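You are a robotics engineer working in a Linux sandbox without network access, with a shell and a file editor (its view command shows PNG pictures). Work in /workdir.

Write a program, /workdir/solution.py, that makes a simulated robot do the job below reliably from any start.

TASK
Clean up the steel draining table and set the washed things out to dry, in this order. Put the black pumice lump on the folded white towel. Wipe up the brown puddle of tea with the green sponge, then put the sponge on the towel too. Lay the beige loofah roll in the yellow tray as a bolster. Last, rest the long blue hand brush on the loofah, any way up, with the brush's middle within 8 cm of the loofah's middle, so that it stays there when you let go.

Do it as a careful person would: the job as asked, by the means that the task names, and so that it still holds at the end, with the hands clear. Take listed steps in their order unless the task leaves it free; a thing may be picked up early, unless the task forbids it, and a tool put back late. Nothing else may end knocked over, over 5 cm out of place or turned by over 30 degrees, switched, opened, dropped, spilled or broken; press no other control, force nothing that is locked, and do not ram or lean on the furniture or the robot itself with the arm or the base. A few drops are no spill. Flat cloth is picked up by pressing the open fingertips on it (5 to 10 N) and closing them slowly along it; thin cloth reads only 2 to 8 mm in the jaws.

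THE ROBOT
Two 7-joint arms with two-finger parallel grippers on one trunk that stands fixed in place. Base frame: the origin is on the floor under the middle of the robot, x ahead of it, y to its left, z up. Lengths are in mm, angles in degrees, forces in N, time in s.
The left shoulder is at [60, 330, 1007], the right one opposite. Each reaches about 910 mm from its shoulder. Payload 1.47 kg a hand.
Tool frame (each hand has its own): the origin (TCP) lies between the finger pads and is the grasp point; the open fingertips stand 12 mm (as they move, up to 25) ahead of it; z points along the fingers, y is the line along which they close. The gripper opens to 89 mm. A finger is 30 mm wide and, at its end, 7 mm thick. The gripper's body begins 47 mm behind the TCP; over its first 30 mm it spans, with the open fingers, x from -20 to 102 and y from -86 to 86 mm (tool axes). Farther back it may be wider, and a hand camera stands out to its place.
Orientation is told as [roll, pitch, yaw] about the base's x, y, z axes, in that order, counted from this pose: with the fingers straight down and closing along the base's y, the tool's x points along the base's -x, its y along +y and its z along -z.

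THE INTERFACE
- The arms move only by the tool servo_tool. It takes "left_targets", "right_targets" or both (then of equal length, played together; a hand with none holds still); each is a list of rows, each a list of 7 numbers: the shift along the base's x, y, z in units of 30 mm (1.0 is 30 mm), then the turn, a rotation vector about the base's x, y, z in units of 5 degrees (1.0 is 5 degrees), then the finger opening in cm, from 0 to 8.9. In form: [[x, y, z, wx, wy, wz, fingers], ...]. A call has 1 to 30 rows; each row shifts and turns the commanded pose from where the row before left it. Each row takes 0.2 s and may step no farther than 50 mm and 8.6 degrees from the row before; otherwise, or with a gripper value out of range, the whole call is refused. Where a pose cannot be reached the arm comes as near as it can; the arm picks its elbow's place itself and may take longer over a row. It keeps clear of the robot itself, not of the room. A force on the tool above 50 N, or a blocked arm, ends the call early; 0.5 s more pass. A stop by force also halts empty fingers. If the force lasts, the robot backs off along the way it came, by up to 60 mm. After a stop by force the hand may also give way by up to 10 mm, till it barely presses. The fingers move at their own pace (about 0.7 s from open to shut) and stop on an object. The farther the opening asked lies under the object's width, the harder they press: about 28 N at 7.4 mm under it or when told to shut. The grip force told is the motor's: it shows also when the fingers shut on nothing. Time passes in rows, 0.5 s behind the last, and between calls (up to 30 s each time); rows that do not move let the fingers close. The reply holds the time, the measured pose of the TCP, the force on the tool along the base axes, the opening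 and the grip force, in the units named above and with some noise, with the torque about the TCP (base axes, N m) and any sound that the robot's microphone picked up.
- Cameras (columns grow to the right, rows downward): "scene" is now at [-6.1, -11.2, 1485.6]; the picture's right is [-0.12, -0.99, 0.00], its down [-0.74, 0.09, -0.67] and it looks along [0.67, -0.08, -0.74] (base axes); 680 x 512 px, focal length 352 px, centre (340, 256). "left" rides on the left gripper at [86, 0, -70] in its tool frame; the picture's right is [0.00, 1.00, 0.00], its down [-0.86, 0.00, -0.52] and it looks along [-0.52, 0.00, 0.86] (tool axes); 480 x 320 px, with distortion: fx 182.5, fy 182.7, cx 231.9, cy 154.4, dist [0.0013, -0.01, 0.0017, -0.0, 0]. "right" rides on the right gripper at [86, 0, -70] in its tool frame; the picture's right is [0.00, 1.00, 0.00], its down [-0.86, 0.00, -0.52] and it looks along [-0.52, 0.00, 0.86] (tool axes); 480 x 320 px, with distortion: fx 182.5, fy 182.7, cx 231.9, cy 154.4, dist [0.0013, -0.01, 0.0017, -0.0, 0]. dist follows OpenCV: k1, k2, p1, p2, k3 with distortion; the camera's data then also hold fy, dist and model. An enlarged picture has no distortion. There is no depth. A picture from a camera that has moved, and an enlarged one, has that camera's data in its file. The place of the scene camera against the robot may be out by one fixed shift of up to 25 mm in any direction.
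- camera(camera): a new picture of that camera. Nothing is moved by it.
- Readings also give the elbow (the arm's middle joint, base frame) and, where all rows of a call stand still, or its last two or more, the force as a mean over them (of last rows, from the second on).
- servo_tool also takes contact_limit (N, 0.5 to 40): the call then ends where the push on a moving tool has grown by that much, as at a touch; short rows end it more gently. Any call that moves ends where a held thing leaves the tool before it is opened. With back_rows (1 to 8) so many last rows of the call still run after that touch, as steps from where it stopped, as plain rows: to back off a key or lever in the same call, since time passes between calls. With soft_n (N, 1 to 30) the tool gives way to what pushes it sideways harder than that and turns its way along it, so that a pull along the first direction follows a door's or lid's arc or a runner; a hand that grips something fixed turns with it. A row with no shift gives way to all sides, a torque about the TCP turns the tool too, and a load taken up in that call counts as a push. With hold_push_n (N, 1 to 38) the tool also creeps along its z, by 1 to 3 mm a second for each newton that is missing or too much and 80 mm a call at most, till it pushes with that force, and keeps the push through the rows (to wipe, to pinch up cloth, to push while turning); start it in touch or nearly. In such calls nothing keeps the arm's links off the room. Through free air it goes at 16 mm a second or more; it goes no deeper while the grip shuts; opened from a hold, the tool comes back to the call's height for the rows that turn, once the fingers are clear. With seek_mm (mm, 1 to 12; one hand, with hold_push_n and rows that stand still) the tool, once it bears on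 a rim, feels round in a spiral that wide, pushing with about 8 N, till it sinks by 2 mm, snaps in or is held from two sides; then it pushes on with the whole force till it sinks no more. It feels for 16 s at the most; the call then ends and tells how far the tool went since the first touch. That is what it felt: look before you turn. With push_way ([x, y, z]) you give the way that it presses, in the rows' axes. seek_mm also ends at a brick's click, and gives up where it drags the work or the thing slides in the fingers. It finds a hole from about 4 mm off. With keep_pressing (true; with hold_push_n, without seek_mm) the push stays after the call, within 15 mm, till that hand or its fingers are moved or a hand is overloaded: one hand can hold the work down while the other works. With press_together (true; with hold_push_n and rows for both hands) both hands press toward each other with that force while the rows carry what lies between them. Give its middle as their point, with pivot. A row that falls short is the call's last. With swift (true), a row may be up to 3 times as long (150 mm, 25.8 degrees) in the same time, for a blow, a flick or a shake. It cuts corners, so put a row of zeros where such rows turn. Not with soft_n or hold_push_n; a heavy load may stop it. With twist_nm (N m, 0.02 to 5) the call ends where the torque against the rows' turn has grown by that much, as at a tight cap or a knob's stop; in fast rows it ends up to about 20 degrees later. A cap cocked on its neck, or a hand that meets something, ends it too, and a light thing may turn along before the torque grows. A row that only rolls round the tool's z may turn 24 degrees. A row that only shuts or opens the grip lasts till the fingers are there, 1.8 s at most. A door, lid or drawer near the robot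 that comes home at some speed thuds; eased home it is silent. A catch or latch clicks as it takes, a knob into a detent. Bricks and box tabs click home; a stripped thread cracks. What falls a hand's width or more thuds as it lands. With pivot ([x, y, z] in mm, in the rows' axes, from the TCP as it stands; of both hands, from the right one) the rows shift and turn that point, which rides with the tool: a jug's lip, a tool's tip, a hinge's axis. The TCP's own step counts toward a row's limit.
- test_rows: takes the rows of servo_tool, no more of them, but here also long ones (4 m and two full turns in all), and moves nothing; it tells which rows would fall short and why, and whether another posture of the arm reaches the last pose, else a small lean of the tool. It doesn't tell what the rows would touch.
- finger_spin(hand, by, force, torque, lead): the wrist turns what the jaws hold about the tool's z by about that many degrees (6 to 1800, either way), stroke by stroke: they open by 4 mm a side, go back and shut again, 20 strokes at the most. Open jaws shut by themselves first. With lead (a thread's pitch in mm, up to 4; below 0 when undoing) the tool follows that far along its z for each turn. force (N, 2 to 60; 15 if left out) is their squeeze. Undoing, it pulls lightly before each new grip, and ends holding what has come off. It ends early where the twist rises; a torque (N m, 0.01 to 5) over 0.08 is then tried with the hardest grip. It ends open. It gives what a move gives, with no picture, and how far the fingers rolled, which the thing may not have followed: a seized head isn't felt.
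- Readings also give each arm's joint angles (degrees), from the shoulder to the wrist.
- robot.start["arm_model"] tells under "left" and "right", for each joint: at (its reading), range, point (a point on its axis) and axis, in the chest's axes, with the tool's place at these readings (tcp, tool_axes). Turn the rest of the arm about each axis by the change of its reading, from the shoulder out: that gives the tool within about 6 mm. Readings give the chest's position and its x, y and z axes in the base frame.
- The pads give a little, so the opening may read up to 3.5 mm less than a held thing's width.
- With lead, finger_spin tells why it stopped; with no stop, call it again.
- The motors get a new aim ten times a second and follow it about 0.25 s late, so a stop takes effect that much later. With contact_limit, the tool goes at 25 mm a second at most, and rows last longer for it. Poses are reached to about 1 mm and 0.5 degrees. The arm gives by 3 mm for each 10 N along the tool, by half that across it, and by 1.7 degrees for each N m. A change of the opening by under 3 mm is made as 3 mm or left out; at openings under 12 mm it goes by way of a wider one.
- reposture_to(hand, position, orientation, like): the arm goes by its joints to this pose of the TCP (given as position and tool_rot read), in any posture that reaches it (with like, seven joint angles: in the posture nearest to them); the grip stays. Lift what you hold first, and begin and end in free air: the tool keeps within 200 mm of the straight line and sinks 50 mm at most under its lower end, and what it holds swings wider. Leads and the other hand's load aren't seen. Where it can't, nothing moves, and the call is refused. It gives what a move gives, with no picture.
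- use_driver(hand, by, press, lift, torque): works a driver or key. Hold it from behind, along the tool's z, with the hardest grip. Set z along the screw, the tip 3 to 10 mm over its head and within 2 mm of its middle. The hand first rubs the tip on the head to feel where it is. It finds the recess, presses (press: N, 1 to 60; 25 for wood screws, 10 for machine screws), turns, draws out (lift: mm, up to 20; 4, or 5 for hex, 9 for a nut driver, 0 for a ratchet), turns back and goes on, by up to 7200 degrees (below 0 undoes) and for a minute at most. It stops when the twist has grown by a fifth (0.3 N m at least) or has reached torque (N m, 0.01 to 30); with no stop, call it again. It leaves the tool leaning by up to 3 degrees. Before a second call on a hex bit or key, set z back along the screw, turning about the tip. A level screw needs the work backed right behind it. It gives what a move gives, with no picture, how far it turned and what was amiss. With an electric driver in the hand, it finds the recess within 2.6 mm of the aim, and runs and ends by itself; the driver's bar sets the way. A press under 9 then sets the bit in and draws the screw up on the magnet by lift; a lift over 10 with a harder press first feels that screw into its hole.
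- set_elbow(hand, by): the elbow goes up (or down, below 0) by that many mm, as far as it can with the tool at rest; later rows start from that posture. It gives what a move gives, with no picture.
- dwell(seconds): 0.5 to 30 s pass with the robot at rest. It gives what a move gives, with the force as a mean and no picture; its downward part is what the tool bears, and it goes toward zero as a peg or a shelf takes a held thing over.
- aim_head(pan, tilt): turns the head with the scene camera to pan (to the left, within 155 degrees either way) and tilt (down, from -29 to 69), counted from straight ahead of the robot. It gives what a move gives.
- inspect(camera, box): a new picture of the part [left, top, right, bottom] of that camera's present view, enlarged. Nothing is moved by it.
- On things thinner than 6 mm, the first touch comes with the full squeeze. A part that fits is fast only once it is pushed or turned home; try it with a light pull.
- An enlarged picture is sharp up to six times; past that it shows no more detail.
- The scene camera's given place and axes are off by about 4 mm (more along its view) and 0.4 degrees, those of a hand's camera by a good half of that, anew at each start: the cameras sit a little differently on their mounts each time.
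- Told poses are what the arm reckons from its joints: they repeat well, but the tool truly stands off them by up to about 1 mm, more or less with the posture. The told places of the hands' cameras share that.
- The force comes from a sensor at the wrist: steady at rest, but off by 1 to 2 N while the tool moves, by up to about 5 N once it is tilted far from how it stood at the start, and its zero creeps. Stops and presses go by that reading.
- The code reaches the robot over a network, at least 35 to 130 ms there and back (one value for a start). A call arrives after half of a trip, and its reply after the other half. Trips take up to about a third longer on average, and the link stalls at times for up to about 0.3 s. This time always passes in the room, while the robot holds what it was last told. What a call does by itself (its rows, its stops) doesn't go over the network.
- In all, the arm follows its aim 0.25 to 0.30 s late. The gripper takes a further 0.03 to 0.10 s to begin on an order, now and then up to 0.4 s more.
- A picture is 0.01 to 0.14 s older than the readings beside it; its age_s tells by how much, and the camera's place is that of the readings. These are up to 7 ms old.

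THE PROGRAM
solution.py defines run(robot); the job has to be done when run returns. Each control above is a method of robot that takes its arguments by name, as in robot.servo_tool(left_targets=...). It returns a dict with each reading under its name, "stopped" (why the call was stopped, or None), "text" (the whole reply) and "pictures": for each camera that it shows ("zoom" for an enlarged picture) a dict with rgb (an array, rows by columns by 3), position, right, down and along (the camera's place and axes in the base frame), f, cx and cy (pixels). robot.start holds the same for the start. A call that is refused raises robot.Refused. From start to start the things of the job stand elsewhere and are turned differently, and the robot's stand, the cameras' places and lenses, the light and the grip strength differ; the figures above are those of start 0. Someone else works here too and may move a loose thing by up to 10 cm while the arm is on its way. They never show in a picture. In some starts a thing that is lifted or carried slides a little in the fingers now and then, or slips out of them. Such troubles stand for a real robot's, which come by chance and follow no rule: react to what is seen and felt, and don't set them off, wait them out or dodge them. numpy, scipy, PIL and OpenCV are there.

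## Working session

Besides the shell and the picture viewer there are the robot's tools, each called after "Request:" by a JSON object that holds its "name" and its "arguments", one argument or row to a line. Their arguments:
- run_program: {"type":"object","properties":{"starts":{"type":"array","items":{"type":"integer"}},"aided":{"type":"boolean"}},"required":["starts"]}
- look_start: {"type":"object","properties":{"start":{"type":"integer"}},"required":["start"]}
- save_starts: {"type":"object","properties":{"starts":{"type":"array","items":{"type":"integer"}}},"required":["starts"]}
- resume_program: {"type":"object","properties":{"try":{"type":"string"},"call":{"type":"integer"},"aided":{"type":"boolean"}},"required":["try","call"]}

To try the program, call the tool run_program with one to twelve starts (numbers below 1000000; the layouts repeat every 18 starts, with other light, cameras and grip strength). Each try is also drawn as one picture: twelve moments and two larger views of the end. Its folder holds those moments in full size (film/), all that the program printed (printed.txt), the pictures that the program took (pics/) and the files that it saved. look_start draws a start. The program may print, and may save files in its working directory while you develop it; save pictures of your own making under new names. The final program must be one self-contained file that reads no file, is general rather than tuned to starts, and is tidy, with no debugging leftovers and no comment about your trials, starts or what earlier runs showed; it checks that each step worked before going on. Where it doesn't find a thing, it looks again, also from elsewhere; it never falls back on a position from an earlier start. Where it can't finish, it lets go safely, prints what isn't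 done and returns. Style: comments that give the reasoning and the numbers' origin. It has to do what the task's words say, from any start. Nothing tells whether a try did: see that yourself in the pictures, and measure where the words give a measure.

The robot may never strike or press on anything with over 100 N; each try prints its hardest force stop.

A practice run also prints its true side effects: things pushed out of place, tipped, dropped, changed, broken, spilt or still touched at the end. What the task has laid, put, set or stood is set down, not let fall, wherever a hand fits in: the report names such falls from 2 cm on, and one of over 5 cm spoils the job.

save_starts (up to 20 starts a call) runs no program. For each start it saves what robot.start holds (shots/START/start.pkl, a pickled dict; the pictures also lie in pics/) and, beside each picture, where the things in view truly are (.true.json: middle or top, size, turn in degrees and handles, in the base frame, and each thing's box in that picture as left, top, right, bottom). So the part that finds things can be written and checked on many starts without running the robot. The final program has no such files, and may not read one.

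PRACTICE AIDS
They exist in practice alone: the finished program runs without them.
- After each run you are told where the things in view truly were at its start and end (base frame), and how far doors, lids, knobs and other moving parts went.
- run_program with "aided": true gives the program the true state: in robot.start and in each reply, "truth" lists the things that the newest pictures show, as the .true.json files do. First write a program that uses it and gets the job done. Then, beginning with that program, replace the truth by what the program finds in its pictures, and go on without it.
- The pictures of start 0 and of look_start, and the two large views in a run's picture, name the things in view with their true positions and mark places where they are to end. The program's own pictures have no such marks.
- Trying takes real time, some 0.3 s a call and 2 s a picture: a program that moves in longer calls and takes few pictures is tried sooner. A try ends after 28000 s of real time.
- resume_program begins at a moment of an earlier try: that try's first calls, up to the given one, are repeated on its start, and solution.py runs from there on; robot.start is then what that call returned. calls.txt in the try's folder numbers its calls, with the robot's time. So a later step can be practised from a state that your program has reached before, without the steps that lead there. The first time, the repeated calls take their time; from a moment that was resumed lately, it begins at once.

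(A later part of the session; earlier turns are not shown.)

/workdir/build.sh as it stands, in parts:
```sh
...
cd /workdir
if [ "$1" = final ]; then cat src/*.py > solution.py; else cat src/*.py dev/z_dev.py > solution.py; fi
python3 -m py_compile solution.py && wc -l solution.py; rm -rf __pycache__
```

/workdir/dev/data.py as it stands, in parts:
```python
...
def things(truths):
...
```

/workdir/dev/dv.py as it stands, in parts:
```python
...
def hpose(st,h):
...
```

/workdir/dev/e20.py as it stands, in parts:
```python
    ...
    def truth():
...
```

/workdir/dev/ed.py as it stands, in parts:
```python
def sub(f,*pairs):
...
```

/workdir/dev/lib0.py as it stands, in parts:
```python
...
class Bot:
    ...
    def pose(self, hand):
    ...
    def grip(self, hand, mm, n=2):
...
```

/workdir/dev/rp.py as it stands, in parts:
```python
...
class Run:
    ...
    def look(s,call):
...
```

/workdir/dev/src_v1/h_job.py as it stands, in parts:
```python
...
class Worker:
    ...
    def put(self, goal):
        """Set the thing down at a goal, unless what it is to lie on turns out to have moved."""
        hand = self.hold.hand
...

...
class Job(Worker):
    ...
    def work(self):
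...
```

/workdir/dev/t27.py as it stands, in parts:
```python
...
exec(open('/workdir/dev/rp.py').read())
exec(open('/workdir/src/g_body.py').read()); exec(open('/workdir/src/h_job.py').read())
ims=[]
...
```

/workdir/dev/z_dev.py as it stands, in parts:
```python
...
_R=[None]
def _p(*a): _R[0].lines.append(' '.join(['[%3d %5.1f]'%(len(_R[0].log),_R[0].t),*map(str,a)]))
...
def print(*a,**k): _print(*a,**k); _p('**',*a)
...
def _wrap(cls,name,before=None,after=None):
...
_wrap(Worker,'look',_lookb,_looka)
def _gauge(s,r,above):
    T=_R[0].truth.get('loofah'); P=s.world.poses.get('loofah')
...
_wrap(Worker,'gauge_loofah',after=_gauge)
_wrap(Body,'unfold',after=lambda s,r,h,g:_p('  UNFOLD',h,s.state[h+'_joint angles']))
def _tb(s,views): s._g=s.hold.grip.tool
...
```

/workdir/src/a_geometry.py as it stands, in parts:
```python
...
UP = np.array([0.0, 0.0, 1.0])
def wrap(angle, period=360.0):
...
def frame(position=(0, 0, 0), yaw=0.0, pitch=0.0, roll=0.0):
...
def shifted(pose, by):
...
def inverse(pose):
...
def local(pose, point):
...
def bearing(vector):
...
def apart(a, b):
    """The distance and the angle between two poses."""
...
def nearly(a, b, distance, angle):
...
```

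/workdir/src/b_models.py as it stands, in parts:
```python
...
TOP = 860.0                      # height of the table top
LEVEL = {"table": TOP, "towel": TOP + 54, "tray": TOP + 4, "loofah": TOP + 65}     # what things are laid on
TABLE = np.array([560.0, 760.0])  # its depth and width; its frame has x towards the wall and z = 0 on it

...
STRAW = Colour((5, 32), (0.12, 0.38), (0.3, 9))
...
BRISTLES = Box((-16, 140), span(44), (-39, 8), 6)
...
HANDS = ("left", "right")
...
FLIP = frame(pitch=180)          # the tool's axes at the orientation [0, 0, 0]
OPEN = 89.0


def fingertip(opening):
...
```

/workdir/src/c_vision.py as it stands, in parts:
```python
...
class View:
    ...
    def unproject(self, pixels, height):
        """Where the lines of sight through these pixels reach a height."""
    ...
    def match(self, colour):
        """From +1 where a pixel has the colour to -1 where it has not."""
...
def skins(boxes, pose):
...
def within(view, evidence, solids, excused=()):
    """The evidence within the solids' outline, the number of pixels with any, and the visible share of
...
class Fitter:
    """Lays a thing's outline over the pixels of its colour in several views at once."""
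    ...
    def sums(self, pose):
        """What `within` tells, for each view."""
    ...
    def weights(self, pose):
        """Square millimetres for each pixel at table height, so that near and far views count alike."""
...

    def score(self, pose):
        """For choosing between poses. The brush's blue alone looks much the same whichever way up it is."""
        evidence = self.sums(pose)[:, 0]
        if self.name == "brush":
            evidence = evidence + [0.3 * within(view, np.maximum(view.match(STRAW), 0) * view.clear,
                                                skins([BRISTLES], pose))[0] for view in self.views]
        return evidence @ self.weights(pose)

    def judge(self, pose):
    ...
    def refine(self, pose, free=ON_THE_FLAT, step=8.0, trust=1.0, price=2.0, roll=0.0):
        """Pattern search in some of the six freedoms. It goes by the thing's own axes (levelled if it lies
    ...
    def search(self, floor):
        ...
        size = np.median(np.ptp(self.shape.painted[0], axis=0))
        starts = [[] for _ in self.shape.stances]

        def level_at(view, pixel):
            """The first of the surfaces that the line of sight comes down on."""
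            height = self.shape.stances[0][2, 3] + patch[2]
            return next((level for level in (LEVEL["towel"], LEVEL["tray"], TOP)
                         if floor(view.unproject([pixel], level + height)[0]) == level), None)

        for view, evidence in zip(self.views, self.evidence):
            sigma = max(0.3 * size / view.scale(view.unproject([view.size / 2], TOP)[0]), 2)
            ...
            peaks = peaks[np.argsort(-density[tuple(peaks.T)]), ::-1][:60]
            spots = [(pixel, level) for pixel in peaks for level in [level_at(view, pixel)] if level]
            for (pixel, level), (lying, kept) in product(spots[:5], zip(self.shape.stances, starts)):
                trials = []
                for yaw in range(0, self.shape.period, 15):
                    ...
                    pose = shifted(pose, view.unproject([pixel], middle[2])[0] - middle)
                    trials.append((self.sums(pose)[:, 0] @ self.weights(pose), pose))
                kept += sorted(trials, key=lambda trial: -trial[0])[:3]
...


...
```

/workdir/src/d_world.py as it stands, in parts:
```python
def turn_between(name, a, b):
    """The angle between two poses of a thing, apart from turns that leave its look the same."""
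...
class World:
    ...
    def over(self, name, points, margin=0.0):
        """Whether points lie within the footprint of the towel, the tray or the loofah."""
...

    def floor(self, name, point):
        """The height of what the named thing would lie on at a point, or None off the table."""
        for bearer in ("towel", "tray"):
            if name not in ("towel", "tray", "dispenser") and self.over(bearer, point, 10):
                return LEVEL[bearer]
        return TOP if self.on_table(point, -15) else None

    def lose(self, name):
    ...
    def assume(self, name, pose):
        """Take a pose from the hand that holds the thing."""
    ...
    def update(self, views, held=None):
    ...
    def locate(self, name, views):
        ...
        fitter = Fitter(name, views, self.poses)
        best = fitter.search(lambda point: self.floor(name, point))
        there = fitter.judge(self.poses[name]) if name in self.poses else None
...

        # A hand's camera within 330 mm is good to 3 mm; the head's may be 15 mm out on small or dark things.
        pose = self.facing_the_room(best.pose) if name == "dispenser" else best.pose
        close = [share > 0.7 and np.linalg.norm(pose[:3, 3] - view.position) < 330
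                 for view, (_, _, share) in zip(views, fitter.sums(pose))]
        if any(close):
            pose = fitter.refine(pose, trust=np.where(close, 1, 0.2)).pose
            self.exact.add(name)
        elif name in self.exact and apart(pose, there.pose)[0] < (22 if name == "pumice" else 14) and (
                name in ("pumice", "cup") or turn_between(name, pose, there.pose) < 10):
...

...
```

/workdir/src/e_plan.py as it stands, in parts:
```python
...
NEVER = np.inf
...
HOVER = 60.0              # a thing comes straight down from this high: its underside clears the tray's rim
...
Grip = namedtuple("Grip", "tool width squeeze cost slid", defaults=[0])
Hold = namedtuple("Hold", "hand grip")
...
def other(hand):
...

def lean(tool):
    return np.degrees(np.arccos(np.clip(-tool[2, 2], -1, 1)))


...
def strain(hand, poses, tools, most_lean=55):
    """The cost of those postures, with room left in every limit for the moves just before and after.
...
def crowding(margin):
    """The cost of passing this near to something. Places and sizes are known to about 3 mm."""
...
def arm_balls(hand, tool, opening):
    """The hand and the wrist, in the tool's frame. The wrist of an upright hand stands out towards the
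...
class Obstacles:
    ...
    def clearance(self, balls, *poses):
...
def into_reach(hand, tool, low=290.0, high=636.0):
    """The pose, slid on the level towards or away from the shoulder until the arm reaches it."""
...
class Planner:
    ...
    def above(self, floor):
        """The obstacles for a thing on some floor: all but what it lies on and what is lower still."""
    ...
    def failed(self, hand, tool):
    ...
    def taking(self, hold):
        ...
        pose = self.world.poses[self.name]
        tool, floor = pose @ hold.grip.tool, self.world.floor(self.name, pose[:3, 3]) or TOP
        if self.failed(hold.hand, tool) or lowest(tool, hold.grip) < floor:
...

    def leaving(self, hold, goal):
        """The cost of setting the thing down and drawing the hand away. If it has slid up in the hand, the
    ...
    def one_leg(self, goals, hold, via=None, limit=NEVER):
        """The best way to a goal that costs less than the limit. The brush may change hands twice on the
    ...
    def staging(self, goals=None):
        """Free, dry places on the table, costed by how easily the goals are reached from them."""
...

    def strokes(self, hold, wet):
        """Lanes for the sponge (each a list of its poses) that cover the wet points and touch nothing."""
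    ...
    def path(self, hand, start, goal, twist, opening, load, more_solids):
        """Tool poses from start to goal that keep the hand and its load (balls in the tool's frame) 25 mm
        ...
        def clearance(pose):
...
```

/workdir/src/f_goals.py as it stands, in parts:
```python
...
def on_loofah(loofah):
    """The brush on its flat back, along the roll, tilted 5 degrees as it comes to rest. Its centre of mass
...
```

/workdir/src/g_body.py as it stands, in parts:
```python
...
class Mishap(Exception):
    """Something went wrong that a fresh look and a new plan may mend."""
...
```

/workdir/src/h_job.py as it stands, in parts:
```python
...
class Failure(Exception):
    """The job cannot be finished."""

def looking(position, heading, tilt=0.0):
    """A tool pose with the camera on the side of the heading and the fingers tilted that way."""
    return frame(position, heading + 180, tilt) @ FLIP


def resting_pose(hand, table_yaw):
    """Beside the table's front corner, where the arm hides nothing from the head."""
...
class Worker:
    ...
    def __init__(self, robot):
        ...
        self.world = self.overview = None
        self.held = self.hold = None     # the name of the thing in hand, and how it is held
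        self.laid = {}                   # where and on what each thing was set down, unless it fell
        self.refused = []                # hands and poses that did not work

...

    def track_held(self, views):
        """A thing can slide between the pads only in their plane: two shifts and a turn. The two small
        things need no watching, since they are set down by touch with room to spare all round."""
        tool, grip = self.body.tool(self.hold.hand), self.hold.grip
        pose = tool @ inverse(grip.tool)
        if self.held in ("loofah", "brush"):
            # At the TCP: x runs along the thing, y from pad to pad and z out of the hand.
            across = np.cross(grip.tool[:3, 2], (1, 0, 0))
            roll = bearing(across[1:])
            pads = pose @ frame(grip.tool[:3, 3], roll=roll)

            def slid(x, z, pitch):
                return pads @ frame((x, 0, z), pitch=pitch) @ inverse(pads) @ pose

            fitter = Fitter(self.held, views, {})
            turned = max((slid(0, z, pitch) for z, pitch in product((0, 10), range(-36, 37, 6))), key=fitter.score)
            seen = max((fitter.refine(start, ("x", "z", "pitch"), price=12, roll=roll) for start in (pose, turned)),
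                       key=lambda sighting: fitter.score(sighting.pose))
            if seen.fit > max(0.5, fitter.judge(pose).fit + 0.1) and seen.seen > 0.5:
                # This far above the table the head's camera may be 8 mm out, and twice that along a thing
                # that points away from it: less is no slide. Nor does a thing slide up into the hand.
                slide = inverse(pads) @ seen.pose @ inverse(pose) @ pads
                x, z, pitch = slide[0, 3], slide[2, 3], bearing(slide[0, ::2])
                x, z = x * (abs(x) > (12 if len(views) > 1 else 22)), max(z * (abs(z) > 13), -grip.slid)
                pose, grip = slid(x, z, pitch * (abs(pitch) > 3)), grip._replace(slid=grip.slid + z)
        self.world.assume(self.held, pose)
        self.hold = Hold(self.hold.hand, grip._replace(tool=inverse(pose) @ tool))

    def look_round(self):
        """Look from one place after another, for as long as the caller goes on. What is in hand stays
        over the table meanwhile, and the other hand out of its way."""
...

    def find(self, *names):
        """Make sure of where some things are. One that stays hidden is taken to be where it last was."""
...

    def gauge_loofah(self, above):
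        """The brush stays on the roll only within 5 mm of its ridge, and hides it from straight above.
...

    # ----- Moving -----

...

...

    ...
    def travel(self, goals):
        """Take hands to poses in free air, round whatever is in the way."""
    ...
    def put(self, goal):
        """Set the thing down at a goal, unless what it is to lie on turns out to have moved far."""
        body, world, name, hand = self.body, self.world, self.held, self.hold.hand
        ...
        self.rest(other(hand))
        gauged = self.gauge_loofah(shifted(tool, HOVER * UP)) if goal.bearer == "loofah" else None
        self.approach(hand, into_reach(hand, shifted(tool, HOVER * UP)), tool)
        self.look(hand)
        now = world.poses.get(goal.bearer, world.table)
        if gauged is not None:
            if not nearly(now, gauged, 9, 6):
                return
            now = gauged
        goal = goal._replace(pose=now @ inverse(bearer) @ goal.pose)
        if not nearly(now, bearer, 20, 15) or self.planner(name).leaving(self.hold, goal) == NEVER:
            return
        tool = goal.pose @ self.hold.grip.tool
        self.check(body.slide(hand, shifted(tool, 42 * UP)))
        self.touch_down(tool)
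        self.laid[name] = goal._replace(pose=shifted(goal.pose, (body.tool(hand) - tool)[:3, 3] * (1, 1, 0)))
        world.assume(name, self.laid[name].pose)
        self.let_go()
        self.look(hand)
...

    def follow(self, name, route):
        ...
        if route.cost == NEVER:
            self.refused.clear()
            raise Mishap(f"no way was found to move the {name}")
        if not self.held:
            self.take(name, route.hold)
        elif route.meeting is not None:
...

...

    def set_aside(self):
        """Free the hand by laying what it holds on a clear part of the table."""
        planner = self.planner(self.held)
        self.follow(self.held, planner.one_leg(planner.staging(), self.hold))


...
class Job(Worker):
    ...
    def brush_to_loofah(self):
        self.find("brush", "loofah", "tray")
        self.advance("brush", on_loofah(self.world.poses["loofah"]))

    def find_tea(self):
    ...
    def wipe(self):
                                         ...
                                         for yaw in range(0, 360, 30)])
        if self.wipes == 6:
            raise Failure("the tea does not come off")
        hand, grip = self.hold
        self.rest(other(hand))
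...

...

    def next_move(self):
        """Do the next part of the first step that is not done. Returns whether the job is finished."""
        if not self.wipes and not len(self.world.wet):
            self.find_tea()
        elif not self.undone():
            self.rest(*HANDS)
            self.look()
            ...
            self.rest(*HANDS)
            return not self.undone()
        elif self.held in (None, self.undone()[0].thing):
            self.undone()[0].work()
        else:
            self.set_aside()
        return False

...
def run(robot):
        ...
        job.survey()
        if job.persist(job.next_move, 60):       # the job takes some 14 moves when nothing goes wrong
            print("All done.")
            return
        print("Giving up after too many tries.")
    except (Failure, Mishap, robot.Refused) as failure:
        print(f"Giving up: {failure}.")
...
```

View /workdir/v/a.png

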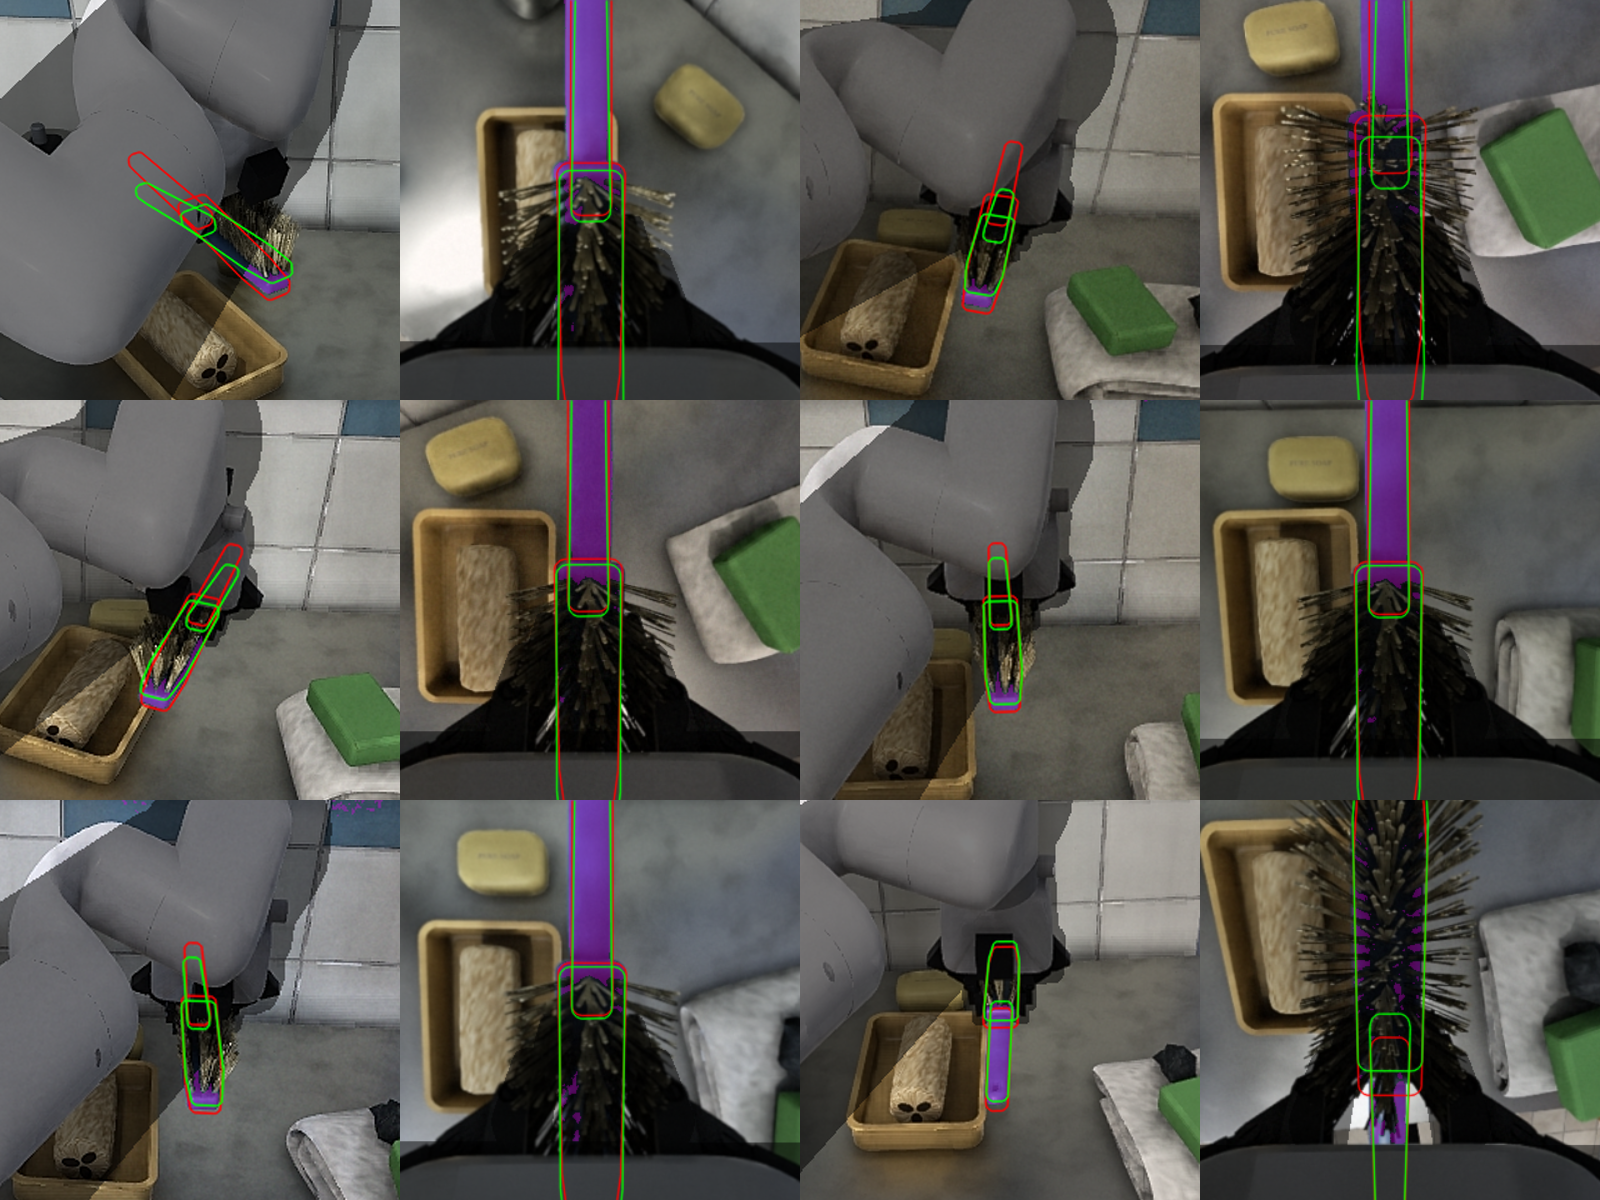

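```bash
cd /workdir && cat > dev/t28.py <<'EOF'
# gain in area (mm2) of the best slide over the grip as first taken
exec(open('/workdir/dev/rp.py').read())
for n in sys.argv[1:]:
    r=Run(n); base=None
    for L in r.looks:
        if L['held'] not in('brush','loofah') or 'after' not in L: base=None; continue
        _,V=r.look(L['call']+1)
        if base is None or base.hand!=L['hold'][0]: base=Hold(L['hold'][0],Grip(*L['hold'][1]))
        tool=hpose(L['state'],base.hand); grip=base.grip; pose=tool@inverse(grip.tool); T=L['truth'].get(L['held'])
        if T is None: continue
        roll=bearing(np.cross(grip.tool[:3,2],(1,0,0))[1:]); pads=pose@frame(grip.tool[:3,3],roll=roll)
        slid=lambda x,z,p: pads@frame((x,0,z),pitch=p)@inverse(pads)@pose
        F=Fitter(L['held'],V,{}); w=F.weights(pose); area=lambda P:F.sums(P)[:,0]@w
        turned=max((slid(0,z,p) for z,p in product((0,10),range(-36,37,6))),key=area)
        seen=max((F.refine(s,("x","z","pitch"),price=12,roll=roll) for s in (pose,turned)),key=lambda s:area(s.pose))
        sl=inverse(pads)@seen.pose@inverse(pose)@pads
        e=local(pads,np.array(T[0]))-local(pads,pose[:3,3]); dt=T[2]-np.degrees(np.arccos(np.clip(pose[2,2],-1,1))) if L['held']=='brush' else 0
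        g=area(seen.pose)-area(pose)
        if g>250 or np.abs(e).max()>4 or abs(dt)>2.5: print(n,L['call']+1,len(V),L['held'],'w%d'%grip.width,'area %.0f gain %.0f'%(area(pose),g),'found %.0f %.0f %.0f'%(sl[0,3],sl[2,3],bearing(sl[0,::2])),'true',e.round(0),'%.0f'%dt,'fit %.2f %.2f'%(F.judge(pose).fit,seen.fit))
EOF
python3 dev/t28.py 040_start14 040_start10 040_start2 $(ls runs | grep -E '^(041|042)') 2>&1 | tail -90
```

```text
040_start14 100 1 brush w36 area 1906 gain 1030 found 16 2 -1 true [ 7. -1.  1.] 0 fit 0.49 0.88
040_start14 112 2 brush w36 area 4105 gain 3193 found -13 -6 6 true [-13.  -0.   7.] 5 fit 0.47 0.89
040_start14 115 2 brush w36 area 3254 gain 2231 found -12 -5 5 true [-13.  -0.   6.] 4 fit 0.46 0.89
040_start14 118 2 brush w36 area 3389 gain 1970 found -12 -5 5 true [-14.   0.   6.] 5 fit 0.49 0.88
040_start10 110 1 brush w36 area 2420 gain 1693 found 2 9 -2 true [ 3. -0.  5.] 0 fit 0.52 0.93
040_start10 131 1 brush w36 area 0 gain 0 found 0 0 -0 true [ 3. -0. -5.] -0 fit 0.00 0.00
040_start10 141 3 brush w36 area 6769 gain 784 found -0 -8 2 true [ 3.  1. -5.] 1 fit 0.85 0.88
040_start10 146 3 brush w36 area 6739 gain 808 found -0 -8 2 true [ 3.  0. -5.] 1 fit 0.85 0.88
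040_start10 151 3 brush w36 area 6683 gain 853 found -0 -8 1 true [ 3. -0. -5.] 1 fit 0.85 0.87
040_start10 156 3 brush w36 area 6706 gain 719 found 0 -8 -0 true [ 4. -1. -5.] 1 fit 0.85 0.85
040_start10 161 3 brush w36 area 6635 gain 918 found -0 -8 1 true [ 4.  0. -5.] 0 fit 0.84 0.87
040_start10 166 3 brush w36 area 6668 gain 741 found 0 -8 0 true [ 3. -0. -4.] 1 fit 0.84 0.85
040_start10 171 3 brush w36 area 6535 gain 838 found -0 -8 0 true [ 3.  0. -5.] 1 fit 0.83 0.84
040_start10 176 3 brush w36 area 6580 gain 763 found -0 -8 2 true [ 4.  0. -5.] 1 fit 0.84 0.86
040_start10 181 3 brush w36 area 6613 gain 812 found -0 -8 1 true [ 3.  0. -5.] 1 fit 0.84 0.86
040_start10 186 3 brush w36 area 6567 gain 814 found -0 -8 1 true [ 3.  0. -5.] 0 fit 0.84 0.85
040_start10 193 3 brush w36 area 6535 gain 758 found -0 -8 0 true [ 3.  1. -5.] 1 fit 0.83 0.83
040_start10 198 3 brush w36 area 6538 gain 821 found -0 -8 1 true [ 3.  0. -5.] 1 fit 0.83 0.85
040_start10 203 3 brush w36 area 6528 gain 836 found -0 -8 1 true [ 4.  0. -5.] 1 fit 0.83 0.85
040_start10 208 3 brush w36 area 6524 gain 808 found -1 -8 1 true [ 3.  0. -5.] 1 fit 0.83 0.84
040_start10 213 3 brush w36 area 6417 gain 885 found -0 -8 1 true [ 3. -0. -5.] 1 fit 0.82 0.84
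040_start10 218 3 brush w36 area 6373 gain 735 found 0 -8 -0 true [ 3.  0. -5.] 1 fit 0.81 0.81
040_start10 223 3 brush w36 area 6325 gain 707 found -0 -8 1 true [ 3.  0. -5.] 1 fit 0.80 0.81
040_start10 228 3 brush w36 area 6303 gain 877 found -0 -8 1 true [ 4.  0. -4.] 1 fit 0.80 0.83
040_start2 71 2 loofah w61 area 6475 gain 689 found -1 11 -12 true [ 1.  1. -0.] 0 fit 0.32 0.35
040_start2 98 1 brush w36 area 1221 gain 1150 found 19 2 -1 true [ 4.  2. -2.] 0 fit 0.34 0.81
040_start2 110 2 brush w36 area 3486 gain 721 found 4 -8 0 true [ 4. -1.  5.] 0 fit 0.68 0.87
040_start2 113 2 brush w36 area 1827 gain 2382 found -7 -11 -2 true [ 5. -2.  4.] 0 fit 0.34 0.82
040_start2 116 2 brush w36 area 2391 gain 1306 found 0 -9 -3 true [ 5. -2.  4.] 0 fit 0.49 0.82
041_start36 91 2 loofah w61 area 4872 gain 953 found 1 18 6 true [-5.  0.  2.] 0 fit 0.27 0.34
041_start36 134 2 brush w36 area 3663 gain 465 found 4 -9 -0 true [ 2. -0.  0.] 0 fit 0.75 0.81
041_start36 137 2 brush w36 area 3930 gain 1502 found 6 -9 2 true [ 1. -0.  1.] 0 fit 0.53 0.75
041_start36 140 2 brush w36 area 3489 gain 764 found 4 -9 2 true [ 2. -0.  0.] 1 fit 0.59 0.72
041_start41 92 2 loofah w61 area 5483 gain 696 found -1 11 -12 true [2. 1. 0.] 0 fit 0.27 0.29
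041_start41 119 1 brush w36 area 2435 gain 281 found -5 -0 -0 true [3. 1. 1.] -0 fit 0.69 0.78
041_start41 133 2 brush w36 area 3826 gain 379 found 4 -8 -0 true [3. 1. 3.] -0 fit 0.80 0.84
041_start41 136 2 brush w36 area 3772 gain 575 found 4 -8 -0 true [3. 2. 1.] 0 fit 0.75 0.82
041_start41 139 2 brush w36 area 3389 gain 490 found 4 -1 6 true [3. 1. 2.] -0 fit 0.75 0.90
041_start49 116 1 brush w36 area 3053 gain 178 found 1 -1 -0 true [ 5. -0.  1.] -0 fit 0.77 0.83
041_start49 130 2 brush w36 area 6696 gain 1829 found 4 -6 1 true [ 4.  0. -1.] -0 fit 0.69 0.92
041_start49 133 2 brush w36 area 6522 gain 2392 found 3 -5 1 true [ 5.  0. -0.] 1 fit 0.63 0.91
041_start49 136 2 brush w36 area 6320 gain 1917 found 5 -5 1 true [ 4.  0. -0.] 0 fit 0.69 0.92
041_start64 93 1 brush w36 area 3782 gain 957 found 6 -1 -0 true [4. 1. 1.] 0 fit 0.56 0.70
041_start64 108 1 brush w63 area 4040 gain 731 found 8 9 -3 true [ 3. -1. -1.] 0 fit 0.72 0.90
041_start64 119 2 brush w36 area 3782 gain 2008 found 3 -6 1 true [ 4. -1.  2.] 0 fit 0.59 0.91
041_start64 122 2 brush w36 area 3803 gain 4837 found 1 -1 6 true [ 3.  0. 11.] 5 fit 0.43 0.93
041_start64 125 2 brush w36 area -106 gain 8406 found 1 2 9 true [ 4. -0. 17.] 2 fit -0.01 0.91
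042_start55 74 2 loofah w61 area 12774 gain 1465 found 4 -5 -2 true [-1.  0. -0.] 0 fit 0.51 0.55
042_start55 99 1 brush w36 area 3163 gain 624 found 3 -1 -1 true [ 1.  1. -1.] 1 fit 0.81 0.94
042_start55 111 2 brush w36 area 7296 gain 2769 found 1 -7 1 true [1. 0. 1.] -0 fit 0.65 0.92
042_start55 114 2 brush w36 area 6510 gain 3708 found 1 -7 1 true [1. 0. 1.] -0 fit 0.55 0.91
042_start55 117 2 brush w36 area 6521 gain 2908 found 1 -7 1 true [1. 0. 1.] -0 fit 0.60 0.90
042_start58 72 2 loofah w61 area 2902 gain 441 found 2 7 5 true [-1.  0. -0.] 0 fit 0.14 0.16
042_start58 99 1 brush w36 area 1651 gain 611 found 8 0 -0 true [3. 1. 1.] 0 fit 0.56 0.89
042_start58 113 2 brush w36 area 3638 gain 538 found 14 0 0 true [ 1.  0. -0.] 0 fit 0.69 0.83
042_start58 116 2 brush w36 area 2436 gain 1980 found 1 -10 0 true [ 2. -0. -0.] -0 fit 0.44 0.87
042_start58 119 2 brush w36 area 2753 gain 1122 found 2 -8 -1 true [ 1. -1.  0.] 0 fit 0.56 0.84
042_start60 76 2 loofah w61 area 7434 gain 2505 found -8 1 -1 true [-5.  1.  2.] 0 fit 0.31 0.43
042_start60 79 2 loofah w61 area 7207 gain 1897 found -8 0 -3 true [-5.  1.  2.] 0 fit 0.33 0.44
042_start60 106 1 brush w36 area 497 gain 3102 found 2 3 3 true [0. 0. 5.] -0 fit 0.14 0.86
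042_start60 119 2 brush w36 area 2889 gain 3317 found 1 -7 -2 true [ 2.  0. -4.] -4 fit 0.39 0.90
042_start60 122 2 brush w36 area 1927 gain 4801 found 1 -8 -2 true [ 3. -0. -5.] -3 fit 0.25 0.93
042_start60 125 2 brush w36 area 2018 gain 4149 found 1 -8 -3 true [ 3. -0. -5.] -3 fit 0.27 0.93
042_start61 101 1 brush w36 area 440 gain 2523 found 0 8 -0 true [ 1. -0.  3.] 1 fit 0.12 0.83
042_start61 120 2 brush w36 area 3124 gain 874 found -1 -2 4 true [ 1. -0. -3.] 0 fit 0.60 0.83
042_start61 123 2 brush w36 area 3662 gain 542 found 0 0 6 true [ 0. -1. -3.] 0 fit 0.67 0.83
042_start61 126 2 brush w36 area 3340 gain 523 found -1 -4 2 true [ 1. -1. -2.] -0 fit 0.70 0.84
042_start62 73 2 loofah w61 area 8726 gain 814 found -2 10 -6 true [ 2.  1. -0.] 0 fit 0.40 0.46
042_start62 100 1 brush w36 area 271 gain 2701 found -5 2 3 true [ 2. -0.  4.] 0 fit 0.06 0.78
042_start62 112 2 brush w36 area 4044 gain 314 found 4 -2 3 true [ 2.  0. -4.] -3 fit 0.84 0.93
042_start62 115 2 brush w36 area 4154 gain 1145 found 4 -10 0 true [ 2. -0. -5.] -3 fit 0.61 0.75
042_start62 118 2 brush w36 area 4264 gain 328 found 4 -3 3 true [ 2.  0. -4.] -3 fit 0.86 0.94
042_start63 71 2 loofah w61 area 4836 gain 2271 found -24 30 -33 true [-1. -0. -0.] 0 fit 0.24 0.42
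042_start63 100 1 brush w36 area 1664 gain 1205 found -8 3 0 true [ 1. -0.  0.] 0 fit 0.43 0.74
042_start63 112 2 brush w36 area 3715 gain 316 found 1 -7 -0 true [1. 1. 1.] 0 fit 0.75 0.80
042_start63 115 2 brush w36 area 3406 gain 591 found 2 -0 6 true [1. 0. 1.] 0 fit 0.70 0.89
042_start63 118 2 brush w36 area 3430 gain 441 found 2 -0 6 true [1. 1. 1.] -0 fit 0.71 0.88
042_start66 72 2 loofah w61 area 3297 gain 1055 found 2 19 3 true [-2.  0.  2.] 0 fit 0.16 0.22
042_start66 98 1 brush w36 area -543 gain 3584 found -3 6 -5 true [-1.  0.  1.] -0 fit -0.14 0.84
042_start66 111 2 brush w36 area 1722 gain 579 found 2 -4 6 true [-1. -0. -3.] 0 fit 0.53 0.78
042_start66 114 2 brush w36 area 1678 gain 402 found 3 -10 -0 true [-1. -0. -0.] 0 fit 0.38 0.46
042_start66 117 2 brush w36 area 1772 gain 397 found 0 -0 6 true [-1. -1. -0.] 0 fit 0.54 0.76
042_start66 120 2 brush w36 area 1934 gain 150 found -0 0 6 true [ 0. -0.  4.] 1 fit 0.64 0.75
042_start66 123 2 brush w36 area 3005 gain 263 found -0 -5 1 true [-1.  0.  4.] 1 fit 0.52 0.58
042_start66 126 2 brush w36 area 1882 gain 160 found 2 10 12 true [ 2. -1. 10.] 3 fit 0.62 0.80
042_start71 73 2 loofah w61 area 11309 gain 1727 found 3 -2 -3 true [ 7. -1.  0.] 0 fit 0.47 0.57
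042_start71 99 1 brush w36 area 2584 gain 522 found -9 0 0 true [-0. -0.  1.] -0 fit 0.70 0.86
042_start71 112 2 brush w36 area 6271 gain 5009 found -2 -8 -0 true [-4. -1. -4.] -1 fit 0.50 0.92
042_start71 115 2 brush w36 area 6688 gain 4964 found -3 -6 -1 true [-4. -1. -2.] -1 fit 0.54 0.93
042_start71 118 2 brush w36 area 6823 gain 3902 found -1 -6 -1 true [-4. -1. -1.] -1 fit 0.58 0.92
```

```bash
cd /workdir && cp -r src dev/src_v2a && cat > /tmp/e1.py <<'EOF'
import sys; sys.path.insert(0,'/workdir/dev')
from ed import sub
sub('src/b_models.py',
('''LEVEL = {"table": TOP, "towel": TOP + 54, "tray": TOP + 4, "loofah": TOP + 65}     # what things are laid on
''','''LEVEL = {"table": TOP, "towel": TOP + 54, "tray": TOP + 4, "rim": TOP + 40, "loofah": TOP + 65}   # to lie on
'''),
('''OPEN = 89.0
''','''OPEN = 89.0
CAMERA = frame((86, 0, -70), pitch=-31)       # a hand's camera in the tool frame; it looks along its z
'''))
sub('src/c_vision.py',
('''    def score(self, pose):
        """For choosing between poses. The brush's blue alone looks much the same whichever way up it is."""
        evidence = self.sums(pose)[:, 0]
        if self.name == "brush":
            evidence = evidence + [0.3 * within(view, np.maximum(view.match(STRAW), 0) * view.clear,
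                                                skins([BRISTLES], pose))[0] for view in self.views]
        return evidence @ self.weights(pose)
''','''    def area(self, pose):
        """Square millimetres of the right colour within the outline, less those of wrong ones."""
        return self.sums(pose)[:, 0] @ self.weights(pose)

    def score(self, pose):
        """For choosing between stances. The brush's blue alone looks much the same whichever way up it is."""
        if self.name != "brush":
            return self.area(pose)
        straw = [within(view, np.maximum(view.match(STRAW), 0) * view.clear, skins([BRISTLES], pose))[0]
                 for view in self.views]
        return self.area(pose) + 0.3 * self.weights(pose) @ straw
'''),
('''        def level_at(view, pixel):
            """The first of the surfaces that the line of sight comes down on."""
            height = self.shape.stances[0][2, 3] + patch[2]
            return next((level for level in (LEVEL["towel"], LEVEL["tray"], TOP)
                         if floor(view.unproject([pixel], level + height)[0]) == level), None)

''','''        height = self.shape.stances[0][2, 3] + patch[2]
'''),
('''            spots = [(pixel, level) for pixel in peaks for level in [level_at(view, pixel)] if level]
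            for (pixel, level), (lying, kept) in product(spots[:5], zip(self.shape.stances, starts)):
''','''            spots = [(pixel, level) for pixel, level in product(peaks, LEVEL.values())
                     if floor(view.unproject([pixel], level + height)[0]) == level]
            for (pixel, level), (lying, kept) in product(spots[:6], zip(self.shape.stances, starts)):
'''),
('''        starts = [[] for _ in self.shape.stances]

        height''','''        starts = [[] for _ in self.shape.stances]
        height'''),
('''trials.append((self.sums(pose)[:, 0] @ self.weights(pose), pose))''','''trials.append((self.area(pose), pose))'''))
sub('src/d_world.py',
('''    def floor(self, name, point):
        """The height of what the named thing would lie on at a point, or None off the table."""
        for bearer in ("towel", "tray"):
            if name not in ("towel", "tray", "dispenser") and self.over(bearer, point, 10):
                return LEVEL[bearer]
''','''    def floor(self, point, name=None):
        """The height of what a thing would lie on at a point, or None off the table."""
        if name == "brush" and self.over("tray", point, -10):      # it is longer than the tray
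            return LEVEL["loofah" if self.over("loofah", point, -10) else "rim"]
        for bearer in ("towel", "tray"):
            if name not in ("towel", "tray", "dispenser") and self.over(bearer, point, 10):
                return LEVEL[bearer]
'''),
('self.floor(name, point))','self.floor(point, name))'),
('''        # A hand's camera within 330 mm is good to 3 mm; the head's may be 15 mm out on small or dark things.
''','''        # A hand's camera within 330 mm is good to 3 mm. The head's may be 14 mm out, and 25 on what is
        # small and dark or half hidden.
'''),
('''        if any(close):''','''        doubt = 25 if name == "pumice" or best.seen < 0.8 else 14
        if any(close):'''),
('''< (22 if name == "pumice" else 14) and (''','''< doubt and ('''))
sub('src/e_plan.py',
('self.world.floor(self.name, pose[:3, 3]) or TOP','self.world.floor(pose[:3, 3]) or TOP'),
('''    def strokes(self, hold, wet):''','''    def vantage(self, pose):
        """The hand that can best look at a thing from 230 mm away, and its poses on either side of it.
        The fingers hide least of it if the camera faces along it."""
        level, best = frame(pose[:3, 3], bearing(pose[:3, 0])), (NEVER, None, [])
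        for hand, heading, tilt in product(HANDS, range(0, 360, 30), (0, 15, 30, 45)):
            middle = level @ looking((0, 0, 0), heading, tilt) @ frame(pitch=-31) @ frame(-230 * UP) @ inverse(CAMERA)
            wanted = [shifted(middle, side * 100 * level[:3, 1]) for side in (1, -1)]
            tools = [into_reach(hand, tool, 310, 620) for tool in wanted]
            cost = strain(hand, np.array(tools), np.eye(4)[None]).clip(0, 50).sum() / 4 \\
                + 2 * abs(np.sin(np.radians(heading))) + (tilt / 30 - 0.5) ** 2
            for tool, ideal in zip(tools, wanted):
                margin = self.above(0).clearance(arm_balls(hand, tool, OPEN), tool)
                cost += crowding(margin - 30) + apart(tool, ideal)[0] / 15 + 20 * self.failed(hand, tool)
            best = min(best, (cost, hand, tools), key=lambda entry: entry[0])
        return best[1:]

    def strokes(self, hold, wet):'''),
('''def lean(tool):''','''def looking(position, heading, tilt=0.0):
    """A tool pose with the camera on the side of the heading and the fingers tilted that way."""
    return frame(position, heading + 180, tilt) @ FLIP


def lean(tool):'''))
s=open('src/h_job.py').read()
a=s.index('    def track_held(self, views):'); b=s.index('    def look_round(self):')
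s=s[:a]+'''    def track_held(self, views):
        """A thing can slide between the pads only in their plane: two shifts and a turn. Only the brush
        needs watching; the others are set down by touch, with room to spare all round."""
        tool, grip = self.body.tool(self.hold.hand), self.hold.grip
        pose = tool @ inverse(grip.tool)
        if self.held == "brush":
            # At the TCP: x runs along the brush, y from pad to pad and z out of the hand.
            roll = bearing(np.cross(grip.tool[:3, 2], (1, 0, 0))[1:])
            pads = pose @ frame(grip.tool[:3, 3], roll=roll)

            def slid(x, z, pitch):
                return pads @ frame((x, 0, z), pitch=pitch) @ inverse(pads) @ pose

            fitter = Fitter(self.held, views, {})
            turned = max((slid(0, z, pitch) for z, pitch in product((0, 10), range(-36, 37, 6))), key=fitter.area)
            seen = max((fitter.refine(start, ("x", "z", "pitch"), price=12, roll=roll) for start in (pose, turned)),
                       key=lambda sighting: fitter.area(sighting.pose))
            # A millimetre's error of a hand's camera alone is worth up to 900 square mm.
            if seen.fit > 0.5 and seen.seen > 0.5 and fitter.area(seen.pose) > fitter.area(pose) + 1000:
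                # This far above the table the head's camera may be 10 mm out, and twice that along a thing
                # that points away from it: less is no slide. Nor does a thing slide up into the hand.
                slide = inverse(pads) @ seen.pose @ inverse(pose) @ pads
                amounts = np.array([slide[0, 3], slide[2, 3], bearing(slide[0, ::2])])
                x, z, pitch = amounts * (np.abs(amounts) > ((12, 13, 3) if len(views) > 1 else (22, 13, 6)))
                z = max(z, -grip.slid)
                pose, grip = slid(x, z, pitch), grip._replace(slid=grip.slid + z)
        self.world.assume(self.held, pose)
        self.hold = Hold(self.hold.hand, grip._replace(tool=inverse(pose) @ tool))

'''+s[b:]
a=s.index('    def gauge_loofah(self, above):'); b=s.index('    # ----- Moving -----')
s=s[:a]+'''    def examine(self, name):
        """Look at a thing from close by, with empty hands. Two views from opposite sides tell its height
        and tilt, and cancel the pull of its shadow on the outline."""
        hand, tools = self.planner(None).vantage(self.world.poses[name])
        if not tools:
            raise Mishap(f"no place was found to look at the {name} from")
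        self.rest(other(hand))
        views = [self.view("scene")]
        for tool in tools:
            self.travel({hand: tool})
            views.append(self.view(hand))
        self.world.update(views)

'''+s[b:]
open('src/h_job.py','w').write(s)
sub('src/h_job.py',
('''def looking(position, heading, tilt=0.0):
    """A tool pose with the camera on the side of the heading and the fingers tilted that way."""
    return frame(position, heading + 180, tilt) @ FLIP


''',''),
('''        self.refused = []  ''','''        self.ridge = None                # the loofah's exact pose, until anything touches it
        self.refused = []  '''),
('''            self.held = self.hold = None
            self.world.lose(name)''','''            self.held = self.hold = self.ridge = None
            self.world.lose(name)'''),
('''        gauged = self.gauge_loofah(shifted(tool, HOVER * UP)) if goal.bearer == "loofah" else None
''',''),
('''        now = world.poses.get(goal.bearer, world.table)
        if gauged is not None:
            if not nearly(now, gauged, 9, 6):
                return
            now = gauged
        goal = goal._replace(pose=now @ inverse(bearer) @ goal.pose)
        if not nearly(now, bearer, 20, 15) or self.planner(name).leaving(self.hold, goal) == NEVER:
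            return
''','''        if not nearly(world.poses.get(goal.bearer, world.table), bearer, 10, 7) \\
                or self.planner(name).leaving(self.hold, goal) == NEVER:
            return
'''),
('''unless what it is to lie on turns out to have moved far."""''','''unless what it is to lie on turns out to have moved."""'''),
('''        self.touch_down(tool)
        self.laid[name] = goal._replace(pose=shifted(goal.pose, (body.tool(hand) - tool)[:3, 3] * (1, 1, 0)))
        world.assume(name, self.laid[name].pose)
''','''        if goal.bearer == "loofah":
            self.ridge = None
        self.touch_down(tool)
        self.laid[name] = goal.bearer
        world.assume(name, shifted(goal.pose, (body.tool(hand) - tool)[:3, 3] * (1, 1, 0)))
        if name == "loofah":
            self.ridge = world.poses[name]
'''),
('''# where and on what each thing was set down, unless it fell''','''# what each thing was set down on, unless it fell'''),
('''            self.refused.clear()
''','''            self.refused.clear()
            if not self.held:
                self.examine(name)
'''),
('''    def set_aside(self):
        """Free the hand by laying what it holds on a clear part of the table."""
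        planner = self.planner(self.held)
        self.follow(self.held, planner.one_leg(planner.staging(), self.hold))
''','''    def set_aside(self, name):
        """Take the next step towards laying a thing on a clear part of the table."""
        planner = self.planner(name)
        self.follow(name, planner.one_leg(planner.staging(), self.hold))
'''),
('''        return name in self.laid and self.laid[name].bearer == bearer and name in self.world.poses \\
''','''        return self.laid.get(name) == bearer and name in self.world.poses \\
'''),
('''        self.find("brush", "loofah", "tray")
        self.advance("brush", on_loofah(self.world.poses["loofah"]))
''','''        """The brush stays on the roll only within 5 mm of its ridge. The hand that laid the roll knew its
        place to 2 mm. If it has been touched or moved since, a close look with nothing in the way is good to 3."""
        world = self.world
        self.find("brush", "loofah", "tray")
        loofah = world.poses["loofah"]
        if self.ridge is not None and apart(self.ridge, loofah)[0] < 14 and turn_between("loofah", self.ridge, loofah) < 8:
            self.advance("brush", on_loofah(self.ridge))
            if self.laid.get("brush") == "loofah" and not self.brush_rests():
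                self.examine("brush")
        elif self.held or world.over("tray", world.poses["brush"][:3, 3], -15):
            self.set_aside("brush")
        else:
            self.laid.pop("brush", None)
            self.examine("loofah")
            self.ridge = world.poses["loofah"] if "loofah" in world.fresh else None
'''),
('''        if self.wipes == 6:
            raise Failure("the tea does not come off")
''',''),
('''    def next_move(self):
        """Do the next part of the first step that is not done. Returns whether the job is finished."""
''','''    def due(self):
        """What five rounds of wiping have not removed will not come off, and need not hold up the rest."""
        return [step for step in self.undone() if step.work != self.wipe or self.wipes < 5]

    def next_move(self):
        """Do the next part of the first step that is due. Returns whether none is left."""
'''),
('''        elif not self.undone():
''','''        elif not self.due():
'''),
('''            return not self.undone()
        elif self.held in (None, self.undone()[0].thing):
            self.undone()[0].work()
        else:
            self.set_aside()
''','''            return not self.due()
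        elif self.held in (None, self.due()[0].thing):
            self.due()[0].work()
        else:
            self.set_aside(self.held)
'''),
('''            self.set_aside()
        return not self.held''','''            self.set_aside(self.held)
        return not self.held'''),
('''        if job.persist(job.next_move, 60):       # the job takes some 14 moves when nothing goes wrong
            print("All done.")
            return
        print("Giving up after too many tries.")
''','''        if job.persist(job.next_move, 70) and not job.undone():      # some 14 moves, if nothing goes wrong
            print("All done.")
            return
        print("Giving up after too many tries.")
'''))
sub('src/e_plan.py',('''@ frame(pitch=-31) @ frame(-230 * UP) @ inverse(CAMERA)''','''@ frame(-230 * CAMERA[:3, 2] - CAMERA[:3, 3])'''))
s=open('dev/z_dev.py').read()
a=s.index('def _gauge(s,r,above):'); b=s.index("_wrap(Body,'unfold'")
s=s[:a]+'''def _ridge(s,goal):
    T=_R[0].truth.get('loofah'); P=s.ridge
    if goal.bearer=='loofah' and T and P is not None: _p('  ridge along %.1f lateral %.1f yaw %.1f'%(*local(frame(T[0],T[1]),P[:3,3])[:2],wrap(bearing(P[:3,0])-T[1],180)))
_wrap(Worker,'put',_ridge)
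def _exa(s,r,name): _R[0].looks.append(dict(call=len(_R[0].log),exam=name,calls=[i for i,l in enumerate(_R[0].log,1) if l[0] in('camera','inspect')][-3:],held=None,shift=s.body.head_shift.copy(),table=s.world.table,poses=s._before,after=dict(s.world.poses),truth=dict(_R[0].truth)))
def _exb(s,name): s._before=dict(s.world.poses); _p('  EXAMINE',name)
_wrap(Worker,'examine',_exb,_exa)
'''+s[b:]
open('dev/z_dev.py','w').write(s)
EOF
python3 /tmp/e1.py && ./build.sh && cat dev/t14.py dev/show.py && python3 - <<'EOF'
exec(open('/workdir/dev/dv.py').read())
print(CAMERA.round(2))
EOF
```

```text
1884 solution.py
# replay all recorded looks with the present World.update, carrying the belief along; print errors
exec(open('/workdir/dev/rp.py').read())
import time
def replay(n,lo=0,hi=9999,show=True):
    r=Run(n); w=None; prev=None
    for L in r.looks:
        if 'after' not in L or not lo<=L['call']<=hi: continue
        _,V=r.look(L['call']+1)
        if w is None: w=World(L['table']); w.poses=dict(L['poses'])
        for nm in list(w.poses):
            if nm not in L['poses']: w.lose(nm)
        if prev and prev['held'] and prev['held']!=L['held'] and prev['held'] in L['poses']: w.poses[prev['held']]=L['poses'][prev['held']]
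        if L['held']:
            w.poses[L['held']]=L['after'][L['held']]
            for v in V: v.hide(covering(L['held'],w.poses[L['held']]))
        t=time.time(); w.update(V,L['held']); out=[]
        for nm in SHAPES:
            if nm not in w.poses: out.append(nm[:3]+'--'); continue
            P=w.poses[nm]; tag=nm[:3]+('#' if nm==L['held'] else '' if nm in w.fresh else '?')+('!' if nm in w.exact else '')
            if nm in L['truth']:
                T=L['truth'][nm]; d=P[:3,3]-T[0]; dy=wrap(bearing(P[:3,0])-T[1],SHAPES[nm].period) if nm!='cup' else 0
                if np.abs(d).max()>5 or abs(dy)>(4 if nm!='pumice' else 14): tag+='(%.0f,%.0f,%.0f|%.0f)'%(*d,dy)
            out.append(tag)
        print(L['call']+1,len(V),' '.join(out),'%.1fs'%(time.time()-t)); prev=L
if __name__=='__main__':
    a=sys.argv[1:]; replay(a[0],*map(int,a[1:]))
import pickle,sys,numpy as np
R=pickle.load(open(f'/workdir/runs/{sys.argv[1]}/rec.pkl','rb'))
a,b=int(sys.argv[2]),int(sys.argv[3])
for i,(n,kw,r) in enumerate(R['log'],1):
    if not a<=i<=b: continue
    hs=[h for h in('left','right') if h+'_targets' in kw] or (['left','right'] if n=='dwell' else [])
    o={k:v for k,v in kw.items() if 'targets' not in k}
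    print(i,n,o,r.get('time_s',''),(r['stopped'] or '')[:70])
    for h in hs:
        if h+'_position' in r: print('    ',h,len(kw.get(h+'_targets',[])),r[h+'_position'],r[h+'_tool_rot'],'F',r[h+'_wrist_force'],'M',r[h+'_moment'],r[h+'_opening'],r[h+'_grasp_force'],*(('q',r[h+'_joint angles'],r[h+'_elbow']) if len(sys.argv)>4 else ()))
[[  0.86  -0.    -0.52  86.  ]
 [  0.     1.    -0.     0.  ]
 [  0.52   0.     0.86 -70.  ]
 [  0.     0.     0.     1.  ]]
```

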